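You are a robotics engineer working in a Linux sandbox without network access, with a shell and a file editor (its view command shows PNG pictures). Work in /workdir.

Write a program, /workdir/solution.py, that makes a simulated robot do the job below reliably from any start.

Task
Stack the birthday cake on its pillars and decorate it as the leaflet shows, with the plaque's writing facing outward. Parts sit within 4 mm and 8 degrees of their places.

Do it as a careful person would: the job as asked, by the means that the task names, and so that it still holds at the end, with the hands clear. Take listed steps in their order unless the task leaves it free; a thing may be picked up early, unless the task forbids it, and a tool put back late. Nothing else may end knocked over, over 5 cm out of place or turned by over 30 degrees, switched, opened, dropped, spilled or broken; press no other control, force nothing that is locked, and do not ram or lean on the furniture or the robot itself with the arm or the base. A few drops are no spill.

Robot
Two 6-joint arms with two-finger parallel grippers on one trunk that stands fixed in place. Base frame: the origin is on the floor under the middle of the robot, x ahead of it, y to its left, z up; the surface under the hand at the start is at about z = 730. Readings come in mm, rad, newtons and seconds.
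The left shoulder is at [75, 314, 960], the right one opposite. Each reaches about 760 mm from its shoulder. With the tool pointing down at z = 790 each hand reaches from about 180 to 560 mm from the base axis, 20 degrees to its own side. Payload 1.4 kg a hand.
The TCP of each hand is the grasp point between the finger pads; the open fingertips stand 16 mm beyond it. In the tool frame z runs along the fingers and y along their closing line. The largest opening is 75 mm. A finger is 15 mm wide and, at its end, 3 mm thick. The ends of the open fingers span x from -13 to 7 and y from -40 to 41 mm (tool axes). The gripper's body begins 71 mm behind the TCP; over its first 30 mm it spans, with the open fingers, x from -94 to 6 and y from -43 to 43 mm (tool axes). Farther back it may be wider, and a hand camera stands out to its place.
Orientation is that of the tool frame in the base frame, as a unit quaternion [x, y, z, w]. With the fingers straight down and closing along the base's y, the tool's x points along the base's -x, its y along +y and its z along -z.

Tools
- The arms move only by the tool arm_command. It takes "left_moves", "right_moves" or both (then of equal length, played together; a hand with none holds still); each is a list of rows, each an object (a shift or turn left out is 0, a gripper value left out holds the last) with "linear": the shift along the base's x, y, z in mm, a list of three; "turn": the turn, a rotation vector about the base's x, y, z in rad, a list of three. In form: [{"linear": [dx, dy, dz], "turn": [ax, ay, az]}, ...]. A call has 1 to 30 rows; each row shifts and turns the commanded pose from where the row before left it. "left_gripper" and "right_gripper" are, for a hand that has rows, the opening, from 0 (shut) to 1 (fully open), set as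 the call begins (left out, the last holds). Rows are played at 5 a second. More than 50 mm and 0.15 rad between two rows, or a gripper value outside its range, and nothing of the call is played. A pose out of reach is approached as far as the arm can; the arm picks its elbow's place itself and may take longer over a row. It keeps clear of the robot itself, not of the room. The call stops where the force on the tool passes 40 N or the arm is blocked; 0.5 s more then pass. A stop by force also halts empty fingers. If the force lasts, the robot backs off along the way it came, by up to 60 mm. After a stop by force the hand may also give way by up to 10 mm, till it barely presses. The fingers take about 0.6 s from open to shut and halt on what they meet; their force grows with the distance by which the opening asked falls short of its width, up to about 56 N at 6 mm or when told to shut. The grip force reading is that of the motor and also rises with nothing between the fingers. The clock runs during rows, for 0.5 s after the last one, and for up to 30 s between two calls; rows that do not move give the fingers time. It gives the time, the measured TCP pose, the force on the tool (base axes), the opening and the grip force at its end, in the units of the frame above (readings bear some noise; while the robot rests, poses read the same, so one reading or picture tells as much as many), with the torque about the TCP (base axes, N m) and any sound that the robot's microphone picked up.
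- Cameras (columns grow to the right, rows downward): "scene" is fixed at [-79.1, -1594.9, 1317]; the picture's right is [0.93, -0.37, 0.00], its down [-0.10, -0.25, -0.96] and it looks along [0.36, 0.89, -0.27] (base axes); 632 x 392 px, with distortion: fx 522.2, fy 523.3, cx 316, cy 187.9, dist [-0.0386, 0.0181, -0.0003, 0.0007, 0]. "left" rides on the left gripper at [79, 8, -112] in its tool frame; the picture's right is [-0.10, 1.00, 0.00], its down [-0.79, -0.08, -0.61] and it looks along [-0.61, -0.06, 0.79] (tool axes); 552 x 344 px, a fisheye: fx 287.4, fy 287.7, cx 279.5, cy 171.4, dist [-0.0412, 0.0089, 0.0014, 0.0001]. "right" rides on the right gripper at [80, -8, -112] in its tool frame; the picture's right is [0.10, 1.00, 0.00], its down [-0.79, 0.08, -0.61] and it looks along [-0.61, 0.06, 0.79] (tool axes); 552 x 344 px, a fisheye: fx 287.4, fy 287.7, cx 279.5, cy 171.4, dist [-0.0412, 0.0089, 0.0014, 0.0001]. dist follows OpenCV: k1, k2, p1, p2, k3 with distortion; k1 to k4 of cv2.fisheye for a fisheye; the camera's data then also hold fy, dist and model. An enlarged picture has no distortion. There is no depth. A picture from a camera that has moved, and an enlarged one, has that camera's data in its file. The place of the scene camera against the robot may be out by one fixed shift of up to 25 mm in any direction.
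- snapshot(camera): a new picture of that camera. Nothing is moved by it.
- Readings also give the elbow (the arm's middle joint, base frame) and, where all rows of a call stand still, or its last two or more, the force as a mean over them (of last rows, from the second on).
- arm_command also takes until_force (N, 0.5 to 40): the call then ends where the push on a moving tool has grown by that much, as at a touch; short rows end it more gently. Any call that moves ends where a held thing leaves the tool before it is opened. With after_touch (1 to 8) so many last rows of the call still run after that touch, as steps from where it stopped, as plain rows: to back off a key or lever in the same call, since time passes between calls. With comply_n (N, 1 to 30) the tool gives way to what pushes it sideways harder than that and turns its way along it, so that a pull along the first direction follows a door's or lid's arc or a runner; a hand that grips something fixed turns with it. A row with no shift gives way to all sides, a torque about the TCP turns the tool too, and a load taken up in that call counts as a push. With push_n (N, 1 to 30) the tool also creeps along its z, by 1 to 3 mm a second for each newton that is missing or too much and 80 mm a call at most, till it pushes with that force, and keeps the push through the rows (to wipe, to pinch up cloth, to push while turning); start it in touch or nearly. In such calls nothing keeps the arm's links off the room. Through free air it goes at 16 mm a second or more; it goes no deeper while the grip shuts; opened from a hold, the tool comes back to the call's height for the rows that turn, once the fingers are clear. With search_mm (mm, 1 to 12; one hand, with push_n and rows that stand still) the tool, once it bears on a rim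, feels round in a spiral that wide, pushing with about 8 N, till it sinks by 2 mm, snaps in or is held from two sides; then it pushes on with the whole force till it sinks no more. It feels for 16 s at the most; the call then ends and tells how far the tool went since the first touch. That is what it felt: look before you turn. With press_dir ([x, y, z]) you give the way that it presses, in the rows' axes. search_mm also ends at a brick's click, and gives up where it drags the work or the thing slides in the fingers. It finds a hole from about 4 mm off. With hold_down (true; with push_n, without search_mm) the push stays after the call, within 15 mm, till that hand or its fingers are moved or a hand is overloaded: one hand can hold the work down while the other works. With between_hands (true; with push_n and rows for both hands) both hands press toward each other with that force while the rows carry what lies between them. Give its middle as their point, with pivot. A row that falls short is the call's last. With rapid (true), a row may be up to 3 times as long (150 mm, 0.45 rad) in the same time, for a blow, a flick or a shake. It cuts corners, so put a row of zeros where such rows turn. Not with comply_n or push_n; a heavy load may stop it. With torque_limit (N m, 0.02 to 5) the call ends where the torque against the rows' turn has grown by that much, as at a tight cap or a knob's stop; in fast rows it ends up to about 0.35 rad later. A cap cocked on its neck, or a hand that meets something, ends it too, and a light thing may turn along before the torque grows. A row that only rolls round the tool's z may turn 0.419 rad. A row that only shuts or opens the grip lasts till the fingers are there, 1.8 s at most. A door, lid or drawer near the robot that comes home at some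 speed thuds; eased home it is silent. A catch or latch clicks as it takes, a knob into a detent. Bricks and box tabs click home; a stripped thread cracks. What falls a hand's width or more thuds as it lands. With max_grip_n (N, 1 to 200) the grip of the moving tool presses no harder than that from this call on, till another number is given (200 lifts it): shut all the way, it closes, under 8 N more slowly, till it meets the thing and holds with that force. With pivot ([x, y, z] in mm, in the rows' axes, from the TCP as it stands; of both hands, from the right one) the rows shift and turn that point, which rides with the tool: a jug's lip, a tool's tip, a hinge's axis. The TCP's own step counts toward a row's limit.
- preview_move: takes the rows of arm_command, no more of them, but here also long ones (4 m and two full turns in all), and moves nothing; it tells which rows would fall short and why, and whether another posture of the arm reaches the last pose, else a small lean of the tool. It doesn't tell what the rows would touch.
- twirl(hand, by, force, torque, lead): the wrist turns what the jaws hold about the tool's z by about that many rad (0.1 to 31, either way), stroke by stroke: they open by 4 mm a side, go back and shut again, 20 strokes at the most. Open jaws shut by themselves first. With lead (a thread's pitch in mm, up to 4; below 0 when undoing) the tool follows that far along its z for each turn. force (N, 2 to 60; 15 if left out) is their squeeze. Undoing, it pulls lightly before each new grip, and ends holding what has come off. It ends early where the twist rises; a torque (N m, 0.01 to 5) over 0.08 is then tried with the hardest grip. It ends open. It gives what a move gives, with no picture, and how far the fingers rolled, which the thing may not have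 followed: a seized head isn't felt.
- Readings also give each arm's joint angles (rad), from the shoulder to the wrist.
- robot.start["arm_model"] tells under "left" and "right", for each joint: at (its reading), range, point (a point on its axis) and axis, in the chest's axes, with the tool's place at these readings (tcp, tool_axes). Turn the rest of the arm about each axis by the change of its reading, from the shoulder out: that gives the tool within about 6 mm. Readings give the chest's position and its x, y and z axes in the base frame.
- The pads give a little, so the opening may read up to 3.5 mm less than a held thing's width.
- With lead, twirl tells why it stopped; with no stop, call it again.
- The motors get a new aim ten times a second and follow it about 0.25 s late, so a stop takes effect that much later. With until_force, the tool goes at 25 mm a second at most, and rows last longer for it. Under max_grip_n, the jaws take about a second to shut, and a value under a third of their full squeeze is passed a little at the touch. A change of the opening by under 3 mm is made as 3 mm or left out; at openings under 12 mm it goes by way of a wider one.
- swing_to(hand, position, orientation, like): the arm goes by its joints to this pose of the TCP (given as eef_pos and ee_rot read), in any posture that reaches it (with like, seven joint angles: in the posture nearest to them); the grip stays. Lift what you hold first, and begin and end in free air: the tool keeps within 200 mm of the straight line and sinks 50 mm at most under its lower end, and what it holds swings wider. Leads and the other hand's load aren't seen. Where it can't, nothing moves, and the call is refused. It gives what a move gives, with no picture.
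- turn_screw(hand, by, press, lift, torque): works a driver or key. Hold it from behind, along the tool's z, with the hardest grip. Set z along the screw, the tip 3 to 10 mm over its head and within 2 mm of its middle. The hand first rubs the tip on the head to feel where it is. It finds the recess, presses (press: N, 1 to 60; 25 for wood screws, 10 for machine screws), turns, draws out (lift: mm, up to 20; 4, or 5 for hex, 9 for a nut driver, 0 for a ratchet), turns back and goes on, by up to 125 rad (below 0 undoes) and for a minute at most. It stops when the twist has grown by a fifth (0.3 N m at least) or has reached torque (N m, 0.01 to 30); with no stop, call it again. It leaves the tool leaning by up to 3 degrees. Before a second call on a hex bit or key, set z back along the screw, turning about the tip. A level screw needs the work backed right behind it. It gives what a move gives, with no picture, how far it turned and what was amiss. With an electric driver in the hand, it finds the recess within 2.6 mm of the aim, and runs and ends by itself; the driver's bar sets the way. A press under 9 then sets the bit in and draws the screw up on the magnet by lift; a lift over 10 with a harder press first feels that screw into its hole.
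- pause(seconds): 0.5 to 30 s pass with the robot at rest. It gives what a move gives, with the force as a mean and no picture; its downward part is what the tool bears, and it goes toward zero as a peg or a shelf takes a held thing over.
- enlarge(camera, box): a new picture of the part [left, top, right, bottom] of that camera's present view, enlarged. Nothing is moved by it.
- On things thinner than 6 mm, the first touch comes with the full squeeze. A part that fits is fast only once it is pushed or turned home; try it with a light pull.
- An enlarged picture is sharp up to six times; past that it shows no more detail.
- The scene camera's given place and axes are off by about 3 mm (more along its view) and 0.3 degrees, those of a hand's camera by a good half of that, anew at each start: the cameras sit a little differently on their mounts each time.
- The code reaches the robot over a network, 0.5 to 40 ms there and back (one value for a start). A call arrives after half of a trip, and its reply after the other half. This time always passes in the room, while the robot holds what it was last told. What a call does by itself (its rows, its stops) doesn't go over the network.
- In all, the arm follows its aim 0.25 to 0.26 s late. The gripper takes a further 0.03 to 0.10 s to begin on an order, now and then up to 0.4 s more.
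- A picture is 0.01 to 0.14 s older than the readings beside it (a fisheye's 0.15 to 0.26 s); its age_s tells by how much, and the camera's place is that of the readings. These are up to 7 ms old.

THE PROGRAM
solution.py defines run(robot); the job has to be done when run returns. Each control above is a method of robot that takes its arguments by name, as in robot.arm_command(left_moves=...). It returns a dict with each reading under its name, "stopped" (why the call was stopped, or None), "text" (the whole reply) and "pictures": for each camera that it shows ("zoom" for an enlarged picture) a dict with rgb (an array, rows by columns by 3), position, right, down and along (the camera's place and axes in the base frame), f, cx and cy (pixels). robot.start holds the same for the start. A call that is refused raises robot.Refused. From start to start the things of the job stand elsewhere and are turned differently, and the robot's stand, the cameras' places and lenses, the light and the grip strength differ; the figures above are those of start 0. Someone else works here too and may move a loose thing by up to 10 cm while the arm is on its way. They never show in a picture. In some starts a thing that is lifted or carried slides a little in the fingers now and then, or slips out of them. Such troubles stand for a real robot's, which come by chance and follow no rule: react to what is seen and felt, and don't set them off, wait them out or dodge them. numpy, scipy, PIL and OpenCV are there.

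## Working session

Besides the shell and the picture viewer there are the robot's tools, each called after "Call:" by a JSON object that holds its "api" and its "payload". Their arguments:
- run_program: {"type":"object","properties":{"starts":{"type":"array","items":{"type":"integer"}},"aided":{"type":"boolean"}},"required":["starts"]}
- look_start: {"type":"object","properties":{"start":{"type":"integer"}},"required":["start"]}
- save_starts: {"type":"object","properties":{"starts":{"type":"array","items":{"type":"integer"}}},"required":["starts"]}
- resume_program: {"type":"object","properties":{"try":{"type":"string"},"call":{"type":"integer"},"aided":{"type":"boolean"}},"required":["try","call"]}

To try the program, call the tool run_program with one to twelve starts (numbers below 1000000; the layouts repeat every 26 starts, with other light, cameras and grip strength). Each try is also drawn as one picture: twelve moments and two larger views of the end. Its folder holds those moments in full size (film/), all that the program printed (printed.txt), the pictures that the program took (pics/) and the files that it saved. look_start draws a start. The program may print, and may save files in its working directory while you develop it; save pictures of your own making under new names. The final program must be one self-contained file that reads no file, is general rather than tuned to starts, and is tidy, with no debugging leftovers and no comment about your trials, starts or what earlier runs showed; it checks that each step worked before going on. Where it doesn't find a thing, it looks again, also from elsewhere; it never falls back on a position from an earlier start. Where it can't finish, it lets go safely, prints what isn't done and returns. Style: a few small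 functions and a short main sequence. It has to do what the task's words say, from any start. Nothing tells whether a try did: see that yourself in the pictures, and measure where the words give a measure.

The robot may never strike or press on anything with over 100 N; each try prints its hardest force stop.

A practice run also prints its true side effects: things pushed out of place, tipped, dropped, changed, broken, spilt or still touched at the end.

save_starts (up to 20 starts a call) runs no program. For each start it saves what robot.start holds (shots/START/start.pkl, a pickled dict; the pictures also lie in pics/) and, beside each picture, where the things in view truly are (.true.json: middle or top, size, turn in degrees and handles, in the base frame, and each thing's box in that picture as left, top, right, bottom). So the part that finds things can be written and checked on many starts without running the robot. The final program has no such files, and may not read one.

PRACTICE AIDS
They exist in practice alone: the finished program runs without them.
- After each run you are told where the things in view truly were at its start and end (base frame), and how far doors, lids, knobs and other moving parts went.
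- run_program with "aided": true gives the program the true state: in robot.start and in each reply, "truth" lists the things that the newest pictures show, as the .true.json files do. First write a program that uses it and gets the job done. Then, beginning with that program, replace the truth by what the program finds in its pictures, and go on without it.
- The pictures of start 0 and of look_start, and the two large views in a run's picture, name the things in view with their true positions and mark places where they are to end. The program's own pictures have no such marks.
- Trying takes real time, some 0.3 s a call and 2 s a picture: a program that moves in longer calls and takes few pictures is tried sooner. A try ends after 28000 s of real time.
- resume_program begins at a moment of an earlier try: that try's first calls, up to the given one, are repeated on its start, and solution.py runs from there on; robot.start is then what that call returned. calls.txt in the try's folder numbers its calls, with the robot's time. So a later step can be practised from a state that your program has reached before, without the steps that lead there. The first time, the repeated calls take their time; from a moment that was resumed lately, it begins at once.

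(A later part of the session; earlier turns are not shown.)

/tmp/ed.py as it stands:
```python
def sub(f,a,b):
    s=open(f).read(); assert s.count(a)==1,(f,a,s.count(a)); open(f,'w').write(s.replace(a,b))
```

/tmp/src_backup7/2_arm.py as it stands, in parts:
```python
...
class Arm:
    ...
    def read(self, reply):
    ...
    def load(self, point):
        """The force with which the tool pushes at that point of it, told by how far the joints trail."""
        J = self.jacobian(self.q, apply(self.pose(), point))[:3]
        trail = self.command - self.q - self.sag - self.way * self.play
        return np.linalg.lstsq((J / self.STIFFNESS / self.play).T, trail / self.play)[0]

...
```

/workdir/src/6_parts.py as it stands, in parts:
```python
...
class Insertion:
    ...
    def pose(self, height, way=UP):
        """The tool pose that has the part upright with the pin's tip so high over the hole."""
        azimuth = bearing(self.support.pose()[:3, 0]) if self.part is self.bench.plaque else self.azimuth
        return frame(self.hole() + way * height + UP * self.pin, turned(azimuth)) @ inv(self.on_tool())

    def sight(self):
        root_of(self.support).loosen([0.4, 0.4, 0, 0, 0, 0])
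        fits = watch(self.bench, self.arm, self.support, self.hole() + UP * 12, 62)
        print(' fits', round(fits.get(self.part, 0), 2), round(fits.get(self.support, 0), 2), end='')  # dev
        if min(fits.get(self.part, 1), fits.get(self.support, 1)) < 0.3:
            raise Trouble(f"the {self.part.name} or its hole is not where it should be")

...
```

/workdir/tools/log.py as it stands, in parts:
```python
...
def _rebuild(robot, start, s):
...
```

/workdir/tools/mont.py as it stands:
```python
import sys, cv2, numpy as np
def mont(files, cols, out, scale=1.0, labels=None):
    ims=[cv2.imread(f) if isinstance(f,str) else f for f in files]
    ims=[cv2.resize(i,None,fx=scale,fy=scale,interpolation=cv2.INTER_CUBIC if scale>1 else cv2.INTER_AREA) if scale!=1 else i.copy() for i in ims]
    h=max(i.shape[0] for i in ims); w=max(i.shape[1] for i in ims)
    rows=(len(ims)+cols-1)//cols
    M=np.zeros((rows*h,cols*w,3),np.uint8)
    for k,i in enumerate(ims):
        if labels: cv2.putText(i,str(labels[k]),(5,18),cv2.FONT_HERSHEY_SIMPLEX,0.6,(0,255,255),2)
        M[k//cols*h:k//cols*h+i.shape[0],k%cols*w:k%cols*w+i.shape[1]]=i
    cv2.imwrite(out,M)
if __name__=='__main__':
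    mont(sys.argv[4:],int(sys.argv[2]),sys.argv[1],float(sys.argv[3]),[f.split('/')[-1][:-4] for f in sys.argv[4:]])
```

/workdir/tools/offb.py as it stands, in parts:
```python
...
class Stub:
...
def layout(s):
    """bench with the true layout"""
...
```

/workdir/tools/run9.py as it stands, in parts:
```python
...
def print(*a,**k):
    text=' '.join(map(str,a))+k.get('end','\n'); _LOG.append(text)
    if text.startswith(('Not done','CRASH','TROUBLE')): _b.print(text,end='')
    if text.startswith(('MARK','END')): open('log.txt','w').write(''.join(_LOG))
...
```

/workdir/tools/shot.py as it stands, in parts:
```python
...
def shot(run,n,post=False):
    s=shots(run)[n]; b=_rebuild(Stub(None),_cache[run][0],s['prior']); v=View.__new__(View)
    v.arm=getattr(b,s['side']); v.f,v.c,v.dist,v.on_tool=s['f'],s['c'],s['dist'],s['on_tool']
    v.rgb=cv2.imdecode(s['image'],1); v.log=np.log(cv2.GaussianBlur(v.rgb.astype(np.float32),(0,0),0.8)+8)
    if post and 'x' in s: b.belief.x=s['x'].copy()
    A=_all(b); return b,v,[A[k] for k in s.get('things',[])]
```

Call:
{"api": "run_program", "payload": {"starts": [92,93,94,97,99,101]}}

```text
start 92: the program ran to its end; ended at 1702 s after 868 calls; force stops 0; side effects: none; picture: runs/048_start92/film.png
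truly, at the start (base frame, mm): large cake tier middle [604.0, -24.0, 775.0], turned -90.0 degrees; small cake tier middle [464.0, -289.0, 807.0], turned -95.0 degrees; pink sugar rose middle [494.0, 413.0, 760.0], turned -96.0 degrees; yellow sugar rose middle [489.0, 361.0, 760.0], turned -96.0 degrees; pink sugar rose middle [484.0, 309.0, 760.0], turned -96.0 degrees; yellow sugar rose middle [478.0, 258.0, 760.0], turned -96.0 degrees; yellow sugar rose middle [473.0, 206.0, 760.0], turned -96.0 degrees; pink sugar rose middle [545.0, 407.0, 760.0], turned -96.0 degrees; yellow sugar rose middle [540.0, 356.0, 760.0], turned -96.0 degrees; pink sugar rose middle [534.0, 304.0, 760.0], turned -96.0 degrees; gold crown middle [529.0, 252.0, 765.0], turned -96.0 degrees; blue candle middle [523.0, 200.0, 782.0], turned -96.0 degrees; blue candle middle [596.0, 402.0, 782.0], turned -96.0 degrees; blue candle middle [590.0, 350.0, 782.0], turned -96.0 degrees; blue candle middle [585.0, 299.0, 782.0], turned -96.0 degrees; blue candle middle [580.0, 247.0, 782.0], turned -96.0 degrees
truly, at the end (base frame, mm): large cake tier middle [305.0, -59.0, 775.0], turned -94.0 degrees; small cake tier middle [304.0, -58.0, 904.0], turned -94.0 degrees; pink sugar rose middle [358.0, 18.0, 818.0], turned -154.0 degrees; yellow sugar rose middle [282.0, -150.0, 818.0], turned 147.0 degrees; pink sugar rose middle [346.0, -144.0, 818.0], turned -155.0 degrees; yellow sugar rose middle [390.0, -98.0, 818.0], turned -110.0 degrees; yellow sugar rose middle [395.0, -34.0, 818.0], turned -82.0 degrees; pink sugar rose middle [238.0, 6.0, 818.0], turned -123.0 degrees; yellow sugar rose middle [296.0, 34.0, 818.0], turned 164.0 degrees; pink sugar rose middle [229.0, -114.0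, 818.0], turned 152.0 degrees; gold crown middle [304.0, -59.0, 944.0], turned -100.0 degrees; blue candle middle [323.0, -96.0, 961.0], turned -110.0 degrees; blue candle middle [286.0, -20.0, 961.0], turned -166.0 degrees; blue candle middle [262.0, -56.0, 961.0], turned 177.0 degrees; blue candle middle [328.0, -24.0, 961.0], turned -162.0 degrees; blue candle middle [346.0, -62.0, 961.0], turned -144.0 degrees
TROUBLE Trouble('the plaque or its hole is not where it should be')

start 93: the program ran to its end; ended at 1728 s after 890 calls; force stops 0; side effects: none; picture: runs/048_start93/film.png
truly, at the start (base frame, mm): large cake tier middle [604.0, -35.0, 775.0], turned -85.0 degrees; small cake tier middle [527.0, -297.0, 807.0], turned -91.0 degrees; pink sugar rose middle [480.0, 390.0, 760.0], turned -75.0 degrees; yellow sugar rose middle [493.0, 340.0, 760.0], turned -75.0 degrees; pink sugar rose middle [507.0, 289.0, 760.0], turned -75.0 degrees; yellow sugar rose middle [520.0, 239.0, 760.0], turned -75.0 degrees; yellow sugar rose middle [533.0, 189.0, 760.0], turned -75.0 degrees; pink sugar rose middle [529.0, 403.0, 760.0], turned -75.0 degrees; yellow sugar rose middle [543.0, 353.0, 760.0], turned -75.0 degrees; pink sugar rose middle [556.0, 302.0, 760.0], turned -75.0 degrees; gold crown middle [569.0, 252.0, 765.0], turned -75.0 degrees; blue candle middle [583.0, 202.0, 782.0], turned -75.0 degrees; blue candle middle [579.0, 416.0, 782.0], turned -75.0 degrees; blue candle middle [592.0, 366.0, 782.0], turned -75.0 degrees; blue candle middle [605.0, 315.0, 782.0], turned -75.0 degrees; blue candle middle [619.0, 265.0, 782.0], turned -75.0 degrees
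truly, at the end (base frame, mm): large cake tier middle [314.0, -57.0, 775.0], turned -94.0 degrees; small cake tier middle [314.0, -56.0, 904.0], turned -94.0 degrees; pink sugar rose middle [355.0, -142.0, 818.0], turned -145.0 degrees; yellow sugar rose middle [399.0, -96.0, 818.0], turned -99.0 degrees; pink sugar rose middle [367.0, 20.0, 818.0], turned -118.0 degrees; yellow sugar rose middle [404.0, -32.0, 818.0], turned -68.0 degrees; yellow sugar rose middle [291.0, -148.0, 818.0], turned -110.0 degrees; pink sugar rose middle [238.0, -112.0, 818.0], turned 145.0 degrees; yellow sugar rose middle [305.0, 37.0, 818.0], turned -174.0 degrees; pink sugar rose middle [248.0, 9.0, 818.0], turned -104.0 degrees; gold crown middle [315.0, -57.0, 944.0], turned -96.0 degrees; blue candle middle [333.0, -94.0, 961.0], turned -90.0 degrees; blue candle middle [356.0, -59.0, 961.0], turned -139.0 degrees; blue candle middle [291.0, -91.0, 961.0], turned -127.0 degrees; blue candle middle [338.0, -22.0, 961.0], turned -113.0 degrees; blue candle middle [273.0, -53.0, 961.0], turned -145.0 degrees

start 94: the program ran to its end; ended at 1706 s after 862 calls; force stops 0; side effects: none; picture: runs/048_start94/film.png
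truly, at the start (base frame, mm): large cake tier middle [633.0, -30.0, 775.0], turned -89.0 degrees; small cake tier middle [580.0, -296.0, 807.0], turned -90.0 degrees; pink sugar rose middle [478.0, 371.0, 760.0], turned -84.0 degrees; yellow sugar rose middle [483.0, 319.0, 760.0], turned -84.0 degrees; pink sugar rose middle [488.0, 267.0, 760.0], turned -84.0 degrees; yellow sugar rose middle [493.0, 215.0, 760.0], turned -84.0 degrees; yellow sugar rose middle [499.0, 164.0, 760.0], turned -84.0 degrees; pink sugar rose middle [529.0, 376.0, 760.0], turned -84.0 degrees; yellow sugar rose middle [534.0, 324.0, 760.0], turned -84.0 degrees; pink sugar rose middle [539.0, 272.0, 760.0], turned -84.0 degrees; gold crown middle [544.0, 220.0, 765.0], turned -84.0 degrees; blue candle middle [549.0, 169.0, 782.0], turned -84.0 degrees; blue candle middle [580.0, 381.0, 782.0], turned -84.0 degrees; blue candle middle [585.0, 329.0, 782.0], turned -84.0 degrees; blue candle middle [590.0, 277.0, 782.0], turned -84.0 degrees; blue candle middle [595.0, 225.0, 782.0], turned -84.0 degrees
truly, at the end (base frame, mm): large cake tier middle [306.0, -58.0, 775.0], turned -92.0 degrees; small cake tier middle [305.0, -57.0, 904.0], turned -91.0 degrees; pink sugar rose middle [351.0, -141.0, 818.0], turned -151.0 degrees; yellow sugar rose middle [393.0, -93.0, 818.0], turned -152.0 degrees; pink sugar rose middle [356.0, 22.0, 818.0], turned -121.0 degrees; yellow sugar rose middle [395.0, -29.0, 818.0], turned -73.0 degrees; yellow sugar rose middle [288.0, -150.0, 818.0], turned -116.0 degrees; pink sugar rose middle [233.0, -116.0, 818.0], turned 138.0 degrees; yellow sugar rose middle [293.0, 35.0, 818.0], turned 179.0 degrees; pink sugar rose middle [237.0,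 5.0, 818.0], turned -110.0 degrees; gold crown middle [306.0, -57.0, 944.0], turned -101.0 degrees; blue candle middle [326.0, -94.0, 961.0], turned -94.0 degrees; blue candle middle [284.0, -92.0, 961.0], turned -169.0 degrees; blue candle middle [348.0, -58.0, 961.0], turned -140.0 degrees; blue candle middle [328.0, -21.0, 961.0], turned -131.0 degrees; blue candle middle [264.0, -56.0, 961.0], turned -118.0 degrees

start 97: the program ran to its end; ended at 1736 s after 894 calls; force stops 0; side effects: none; picture: runs/048_start97/film.png
truly, at the start (base frame, mm): large cake tier middle [616.0, -25.0, 775.0], turned -87.0 degrees; small cake tier middle [581.0, -278.0, 807.0], turned -87.0 degrees; pink sugar rose middle [436.0, 406.0, 760.0], turned -87.0 degrees; yellow sugar rose middle [439.0, 354.0, 760.0], turned -87.0 degrees; pink sugar rose middle [442.0, 302.0, 760.0], turned -87.0 degrees; yellow sugar rose middle [445.0, 250.0, 760.0], turned -87.0 degrees; yellow sugar rose middle [447.0, 198.0, 760.0], turned -87.0 degrees; pink sugar rose middle [487.0, 409.0, 760.0], turned -87.0 degrees; yellow sugar rose middle [490.0, 357.0, 760.0], turned -87.0 degrees; pink sugar rose middle [493.0, 305.0, 760.0], turned -87.0 degrees; gold crown middle [496.0, 253.0, 765.0], turned -87.0 degrees; blue candle middle [498.0, 201.0, 782.0], turned -87.0 degrees; blue candle middle [538.0, 411.0, 782.0], turned -87.0 degrees; blue candle middle [541.0, 359.0, 782.0], turned -87.0 degrees; blue candle middle [544.0, 308.0, 782.0], turned -87.0 degrees; blue candle middle [546.0, 256.0, 782.0], turned -87.0 degrees
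truly, at the end (base frame, mm): large cake tier middle [309.0, -65.0, 775.0], turned -93.0 degrees; small cake tier middle [308.0, -65.0, 904.0], turned -93.0 degrees; pink sugar rose middle [361.0, 13.0, 818.0], turned -147.0 degrees; yellow sugar rose middle [395.0, -103.0, 818.0], turned -118.0 degrees; pink sugar rose middle [351.0, -150.0, 818.0], turned -145.0 degrees; yellow sugar rose middle [399.0, -39.0, 818.0], turned 163.0 degrees; yellow sugar rose middle [287.0, -157.0, 818.0], turned -121.0 degrees; pink sugar rose middle [241.0, -1.0, 818.0], turned -130.0 degrees; yellow sugar rose middle [298.0, 28.0, 818.0], turned 172.0 degrees; pink sugar rose middle [234.0, -122.0, 818.0], turned 145.0 degrees; gold crown middle [308.0, -65.0, 944.0], turned -105.0 degrees; blue candle middle [327.0, -102.0, 961.0], turned -101.0 degrees; blue candle middle [266.0, -63.0, 961.0], turned -177.0 degrees; blue candle middle [285.0, -100.0, 961.0], turned -141.0 degrees; blue candle middle [350.0, -67.0, 961.0], turned -139.0 degrees; blue candle middle [331.0, -30.0, 961.0], turned -131.0 degrees

start 99: the program ran to its end; ended at 1717 s after 876 calls; force stops 0; side effects: none; picture: runs/048_start99/film.png
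truly, at the start (base frame, mm): large cake tier middle [613.0, 25.0, 775.0], turned -90.0 degrees; small cake tier middle [561.0, -234.0, 807.0], turned -86.0 degrees; pink sugar rose middle [457.0, 440.0, 760.0], turned -110.0 degrees; yellow sugar rose middle [439.0, 391.0, 760.0], turned -110.0 degrees; pink sugar rose middle [421.0, 342.0, 760.0], turned -110.0 degrees; yellow sugar rose middle [403.0, 294.0, 760.0], turned -110.0 degrees; yellow sugar rose middle [385.0, 245.0, 760.0], turned -110.0 degrees; pink sugar rose middle [505.0, 422.0, 760.0], turned -110.0 degrees; yellow sugar rose middle [487.0, 374.0, 760.0], turned -110.0 degrees; pink sugar rose middle [469.0, 325.0, 760.0], turned -110.0 degrees; gold crown middle [451.0, 276.0, 765.0], turned -110.0 degrees; blue candle middle [433.0, 227.0, 782.0], turned -110.0 degrees; blue candle middle [553.0, 405.0, 782.0], turned -110.0 degrees; blue candle middle [535.0, 356.0, 782.0], turned -110.0 degrees; blue candle middle [517.0, 307.0, 782.0], turned -110.0 degrees; blue candle middle [499.0, 258.0, 782.0], turned -110.0 degrees
truly, at the end (base frame, mm): large cake tier middle [311.0, -58.0, 775.0], turned -96.0 degrees; small cake tier middle [310.0, -57.0, 904.0], turned -96.0 degrees; pink sugar rose middle [234.0, -111.0, 818.0], turned 100.0 degrees; yellow sugar rose middle [286.0, -149.0, 818.0], turned -174.0 degrees; pink sugar rose middle [350.0, -143.0, 818.0], turned -176.0 degrees; yellow sugar rose middle [402.0, -35.0, 818.0], turned -109.0 degrees; yellow sugar rose middle [395.0, -99.0, 818.0], turned -123.0 degrees; pink sugar rose middle [246.0, 9.0, 818.0], turned -126.0 degrees; pink sugar rose middle [366.0, 18.0, 818.0], turned -175.0 degrees; gold crown middle [311.0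, -58.0, 944.0], turned -101.0 degrees; blue candle middle [328.0, -96.0, 961.0], turned -127.0 degrees; blue candle middle [293.0, -19.0, 961.0], turned -168.0 degrees; blue candle middle [269.0, -54.0, 961.0], turned -175.0 degrees; blue candle middle [335.0, -24.0, 961.0], turned -163.0 degrees; blue candle middle [286.0, -92.0, 961.0], turned -175.0 degrees; blue candle middle [352.0, -62.0, 961.0], turned -150.0 degrees
TROUBLE Trouble('the plaque or its hole is not where it should be')

start 101: the program ran to its end; ended at 1656 s after 845 calls; force stops 0; side effects: none; picture: runs/048_start101/film.png
truly, at the start (base frame, mm): large cake tier middle [571.0, 24.0, 775.0], turned -92.0 degrees; small cake tier middle [594.0, -242.0, 807.0], turned -93.0 degrees; pink sugar rose middle [425.0, 426.0, 760.0], turned -93.0 degrees; yellow sugar rose middle [422.0, 374.0, 760.0], turned -93.0 degrees; pink sugar rose middle [419.0, 323.0, 760.0], turned -93.0 degrees; yellow sugar rose middle [416.0, 271.0, 760.0], turned -93.0 degrees; yellow sugar rose middle [413.0, 219.0, 760.0], turned -93.0 degrees; pink sugar rose middle [476.0, 424.0, 760.0], turned -93.0 degrees; yellow sugar rose middle [473.0, 372.0, 760.0], turned -93.0 degrees; pink sugar rose middle [470.0, 320.0, 760.0], turned -93.0 degrees; gold crown middle [467.0, 268.0, 765.0], turned -93.0 degrees; blue candle middle [464.0, 216.0, 782.0], turned -93.0 degrees; blue candle middle [527.0, 421.0, 782.0], turned -93.0 degrees; blue candle middle [524.0, 369.0, 782.0], turned -93.0 degrees; blue candle middle [521.0, 317.0, 782.0], turned -93.0 degrees; blue candle middle [518.0, 265.0, 782.0], turned -93.0 degrees
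truly, at the end (base frame, mm): large cake tier middle [312.0, -64.0, 775.0], turned -101.0 degrees; small cake tier middle [311.0, -62.0, 904.0], turned -101.0 degrees; yellow sugar rose middle [278.0, -151.0, 818.0], turned -167.0 degrees; pink sugar rose middle [343.0, -152.0, 818.0], turned -154.0 degrees; yellow sugar rose middle [392.0, -112.0, 818.0], turned -121.0 degrees; yellow sugar rose middle [404.0, -49.0, 818.0], turned -78.0 degrees; pink sugar rose middle [253.0, 9.0, 818.0], turned -177.0 degrees; pink sugar rose middle [230.0, -109.0, 818.0], turned 140.0 degrees; gold crown middle [311.0, -63.0, 944.0], turned -99.0 degrees; blue candle middle [325.0, -103.0, 961.0], turned -106.0 degrees; blue candle middle [297.0, -22.0, 961.0], turned -166.0 degrees; blue candle middle [270.0, -55.0, 961.0], turned -178.0 degrees; blue candle middle [284.0, -95.0, 961.0], turned -142.0 degrees; blue candle middle [352.0, -71.0, 961.0], turned -140.0 degrees; blue candle middle [339.0, -31.0, 961.0], turned -132.0 degrees; chocolate plaque middle [221.0, -47.0, 832.0], turned -101.0 degrees
```

```bash
cd /workdir; cat > tools/brief.sh <<'E'
#!/bin/bash
# brief.sh RUN: one line per try with the unusual events
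for d in runs/$1_*; do echo "$d: $(awk '/^STEP/{s=$0; sub(/STEP /,"",s)} /MISSED/{m[s]++} /TROUBLE/{t[s]++} END{for(k in m) printf "miss %s x%d; ",k,m[k]; for(k in t) printf "TROUBLE %s x%d; ",k,t[k]}' $d/log.txt) $(grep -h -o "writing [0-9].[0-9]" $d/log.txt) $(grep -h -o "stacked.*" $d/log.txt)"; done
E
chmod +x tools/brief.sh; tools/brief.sh 048
```

```text
runs/048_start101:  writing 4.8 stacked [91. 91.] [-0.5 -0.1  0.1 -0.1  0.1 -0. ]
runs/048_start92: TROUBLE the plaque x1;  writing 4.8 stacked [92. 91.] [ 0.1 -0.7  0.2 -0.   0.2  0.1]
runs/048_start93:  writing 4.4 stacked [91. 88.] [-0.2  0.1  0.3 -0.2  0.1  0. ]
runs/048_start94:  writing 4.5 stacked [93. 92.] [ 0.3 -0.   0.2 -0.1  0.1 -0. ]
runs/048_start97:  writing 5.2 stacked [90. 93.] [-0.4  0.2  0.  -0.1  0.1 -0.1]
runs/048_start99: TROUBLE the plaque x1;  writing 4.6 stacked [92. 89.] [ 0.4 -0.6 -0.  -0.1  0.2 -0. ]
```

```bash
cd /workdir; for s in 92 99; do awk '/STEP the plaque$/,/MARK the_plaque /' runs/048_start$s/log.txt | cut -c1-220; done; python3 - <<'E'
import cv2,numpy as np
ims=[cv2.imread(f'/workdir/runs/048_start{s}/film.png')[600:,:640] for s in (92,93,94,97,99,101)]
ims=[cv2.resize(np.clip(i*(235/np.percentile(i,97)),0,255).astype(np.uint8),None,fx=0.8,fy=0.8,interpolation=cv2.INTER_AREA) for i in ims]
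cv2.imwrite('/tmp/m.png',np.vstack([np.hstack(ims[:3]),np.hstack(ims[3:])]))
E
```

```text
STEP the plaque
  choose plaque [  9.4  15.  -12.    2.3]
[111][112] fit 0.72[113] fit 0.73  grasp err [-0.2  0.3 -0.4] width 50.4 cam [-0.2 -1.   0.6]
[114][114][114][114][114][114][114]  refit [81. 70. 72. 72. 39. 61.] [-0.3  0.4  0.9 -0.6 -2.1  0.3]
[115] fits 0.17 0.46TROUBLE Trouble('the plaque or its hole is not where it should be')
  choose plaque [10.9 12.7  2.5  2.5]
[116][116][116][116][116][116][116]  refit [53. 70. 70. 70. 66. 61.] [ 0.2 -0.2  3.8  0.4  0.4  0.1]
[117] fits 0.74 0.46   hover [0.4 0.6] 9.0 -> [0.1 0.1] 9.4
   in [ 0.  -0.8 -1.8][  0.2  -0.1 -11.2][118] fits 0.77 0.66 seen [ -2.6  -0.5 -11.6] [5.4 0.3]   down [-1.6 -0.5 -0.6]   pushed [-1.8 -0.8 -1.4] [ 0.1 -0.2 -3.9]
[119]  left 0.92 [-0.  -0.3 -0.3] [1.  1.9 0.3]
MARK the_plaque 970.2
STEP the plaque
  choose plaque [10.4 15.   1.6  2. ]
[105][106] fit 0.72[107] fit 0.69  grasp err [0.9 0.2 1.1] width 50.4 cam [0.2 1.1 1. ]
[108][108][108][108][108][108][108]  refit [84. 73. 72. 73. 62. 58.] [-1.1  0.2 -0.4 -0.4 -0.9  0.1]
[109] fits 0.73 0.66   hover [-0.2 -0.2] 5.4 -> [-0.2 -0. ] 6.0
   in [-1.1 -0.8 -3.5][-0.4 -1.  -5.5] shaken [-0.8 -0.8 -5.6][110] fits 0.66 0.28TROUBLE Trouble('the plaque or its hole is not where it should be')
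  choose plaque [10.8 14.5  2.4  2.4]
[111][111][111][111][111][111][111]  refit [84. 73. 71. 36. 44. 61.] [-0.1 -0.1 -0.   0.1 -0.3  0. ]
[112] fits 0.72 0.68   hover [-1.2  0.5] 6.2 -> [0.2 0.2] 6.6
   in [-0.3 -0.5 -1.7][ 1.4  0.2 -9.8][113] fits 0.6 0.77 seen [  0.5  -0.1 -10.3] [ 2.3 -0.1]   down [0.1 0.4 0.2]   pushed [-0.2  0.6 -1.4] [-0.2 -0.4 -3.3]
[114]  left 0.81 [0.  0.1 0.1] [ 0.3  1.3 -0.5]
MARK the_plaque 959.6
```

View /tmp/m.png

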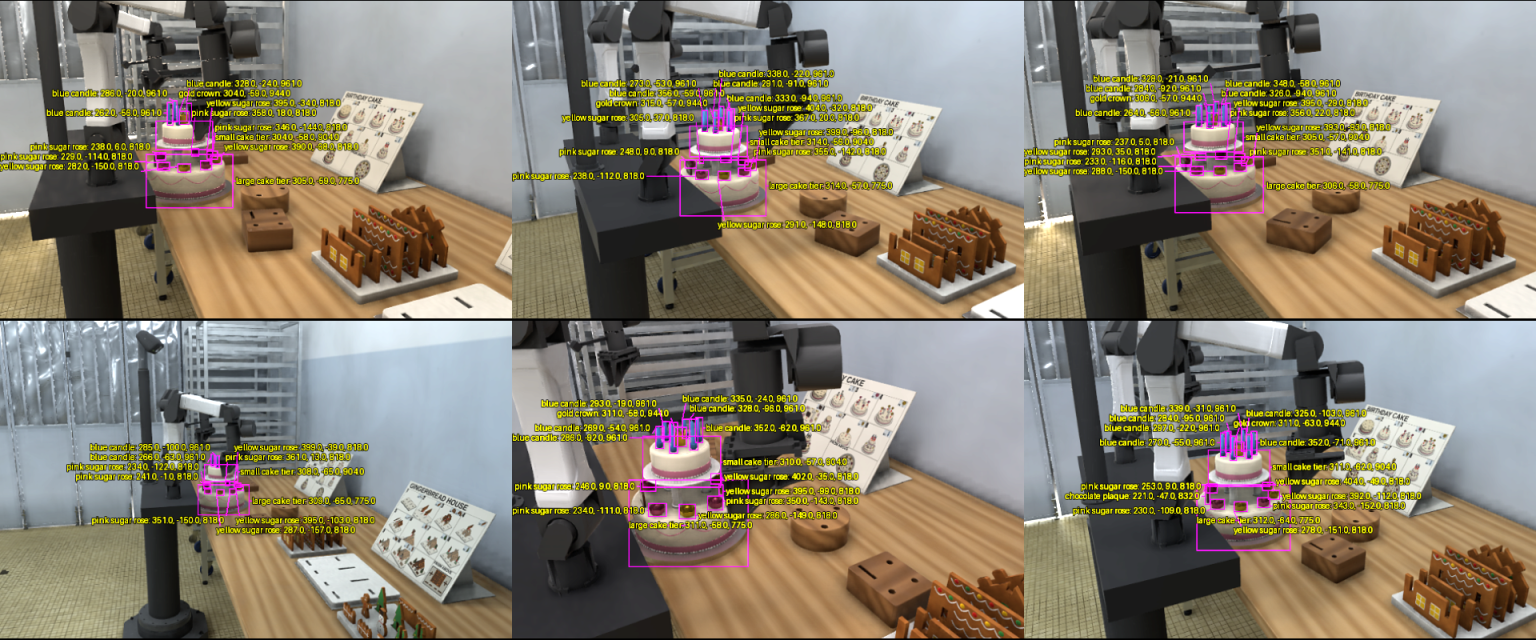

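```bash
cd /workdir; python3 tools/mont.py /tmp/m.png 3 1.0 runs/048_start99/ov_109.jpg runs/048_start99/ov_110.jpg runs/048_start92/ov_117.jpg
```

```text
(no output)
```

View /tmp/m.png

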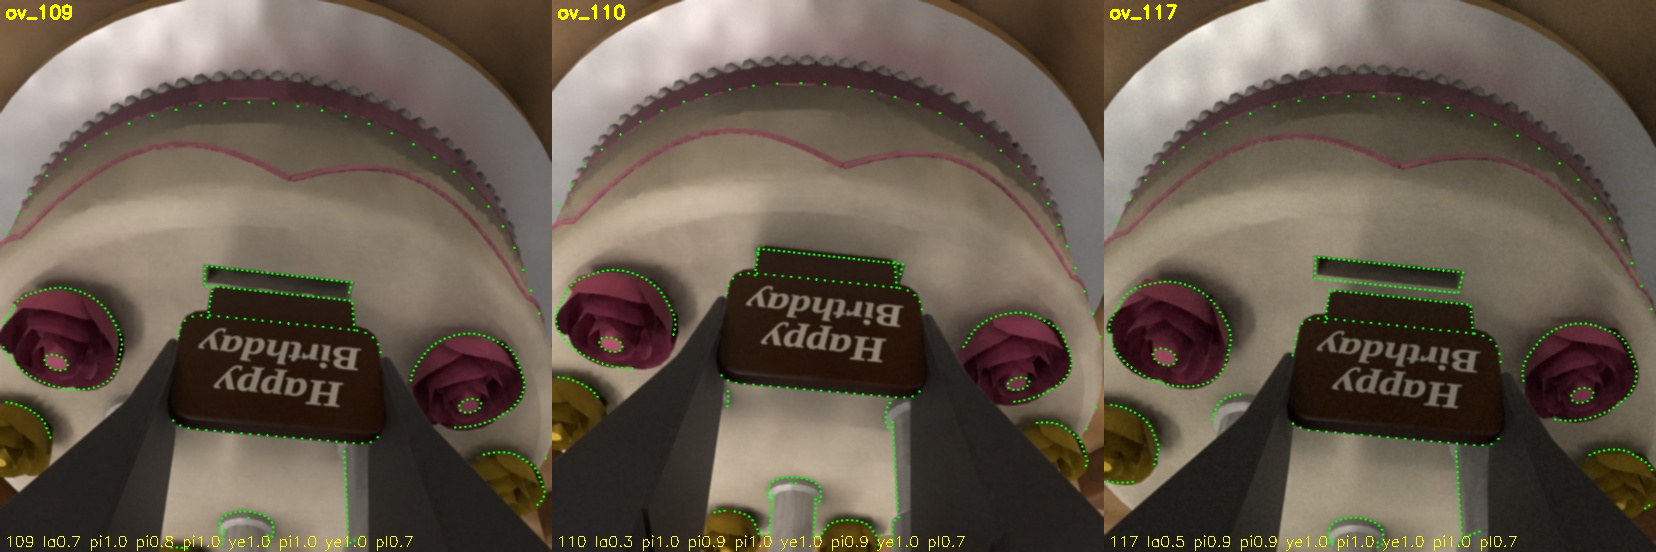

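```bash
cd /workdir; export OMP_NUM_THREADS=1; python3 - <<'E'
exec(open('/tmp/ed.py').read())
sub('src/6_parts.py','''        if min(fits.get(self.part, 1), fits.get(self.support, 1)) < 0.3:
''','''        if fits.pop(self.part, 1) < 0.3 or np.mean(list(fits.values()) or 1) < 0.35:
''')
E
cat > /tmp/p5.py <<'E'
exec(open('tools/shot.py').read())
for run in sorted(glob.glob('runs/048*')):
    s=int(run.split('start')[1]); MM=pickle.load(open(f'{run}/marks.pkl','rb')); t=layout(s%26); out=[]
    for k in ('finding_the_things','candle_6'):
        M=MM[k]; b=_rebuild(Stub(None),M['start'],M)
        out+=[(x.pose()-y.pose())[:2,3].round() for x,y in ((b.cake,t.cake),(b.stand,t.stand),(b.tray,t.tray))][2*(k>'d' and 0 or k<'d'):]+[b.block.pose()[:2,3].round()]
    print(s,*out)
E
python3 /tmp/p5.py; grep -m3 drag runs/044_start8/printed.txt | cut -c1-200; ls -d runs/*start8
```

```text
101 [-4.  6.] [-4.  2.] [ 0. -2.] [ 420. -366.] [-6.  3.] [ 421. -363.]
92 [-6.  9.] [-0.  4.] [-0.  3.] [ 403. -460.] [-3.  2.] [ 398. -465.]
93 [-3. -0.] [-4. -3.] [ 1. -9.] [ 453. -480.] [-3. -1.] [ 456. -480.]
94 [-2. -1.] [-5.  1.] [-1. -4.] [ 360. -443.] [-1.  0.] [ 360. -445.]
97 [-4.  4.] [-6.  4.] [-2. -0.] [ 410. -432.] [-3.  3.] [ 406. -434.]
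99 [-5.  4.] [-6.  2.] [-1.  3.] [ 545. -454.] [-2.  3.] [ 546. -461.]
[15]   drag [-90.  10.   0.] [-69.5   6.   -0. ] [-6.7  1.  -1.4] [531. -27. -11.] [525.2 -30.5] -6
[16]   drag [-20.  10.   0.] [-15.  11.   0.] [-6.6  2.8 -0.2] [513. -22. -11.] [515.6 -20. ] -10
[31]   drag [-80. -10.   0.] [-64.7  -6.4   0. ] [-7.5 -1.2 -1. ] [466. -21.   6.] [468.3 -20.8] 2
runs/006_start8
runs/044_start8
```

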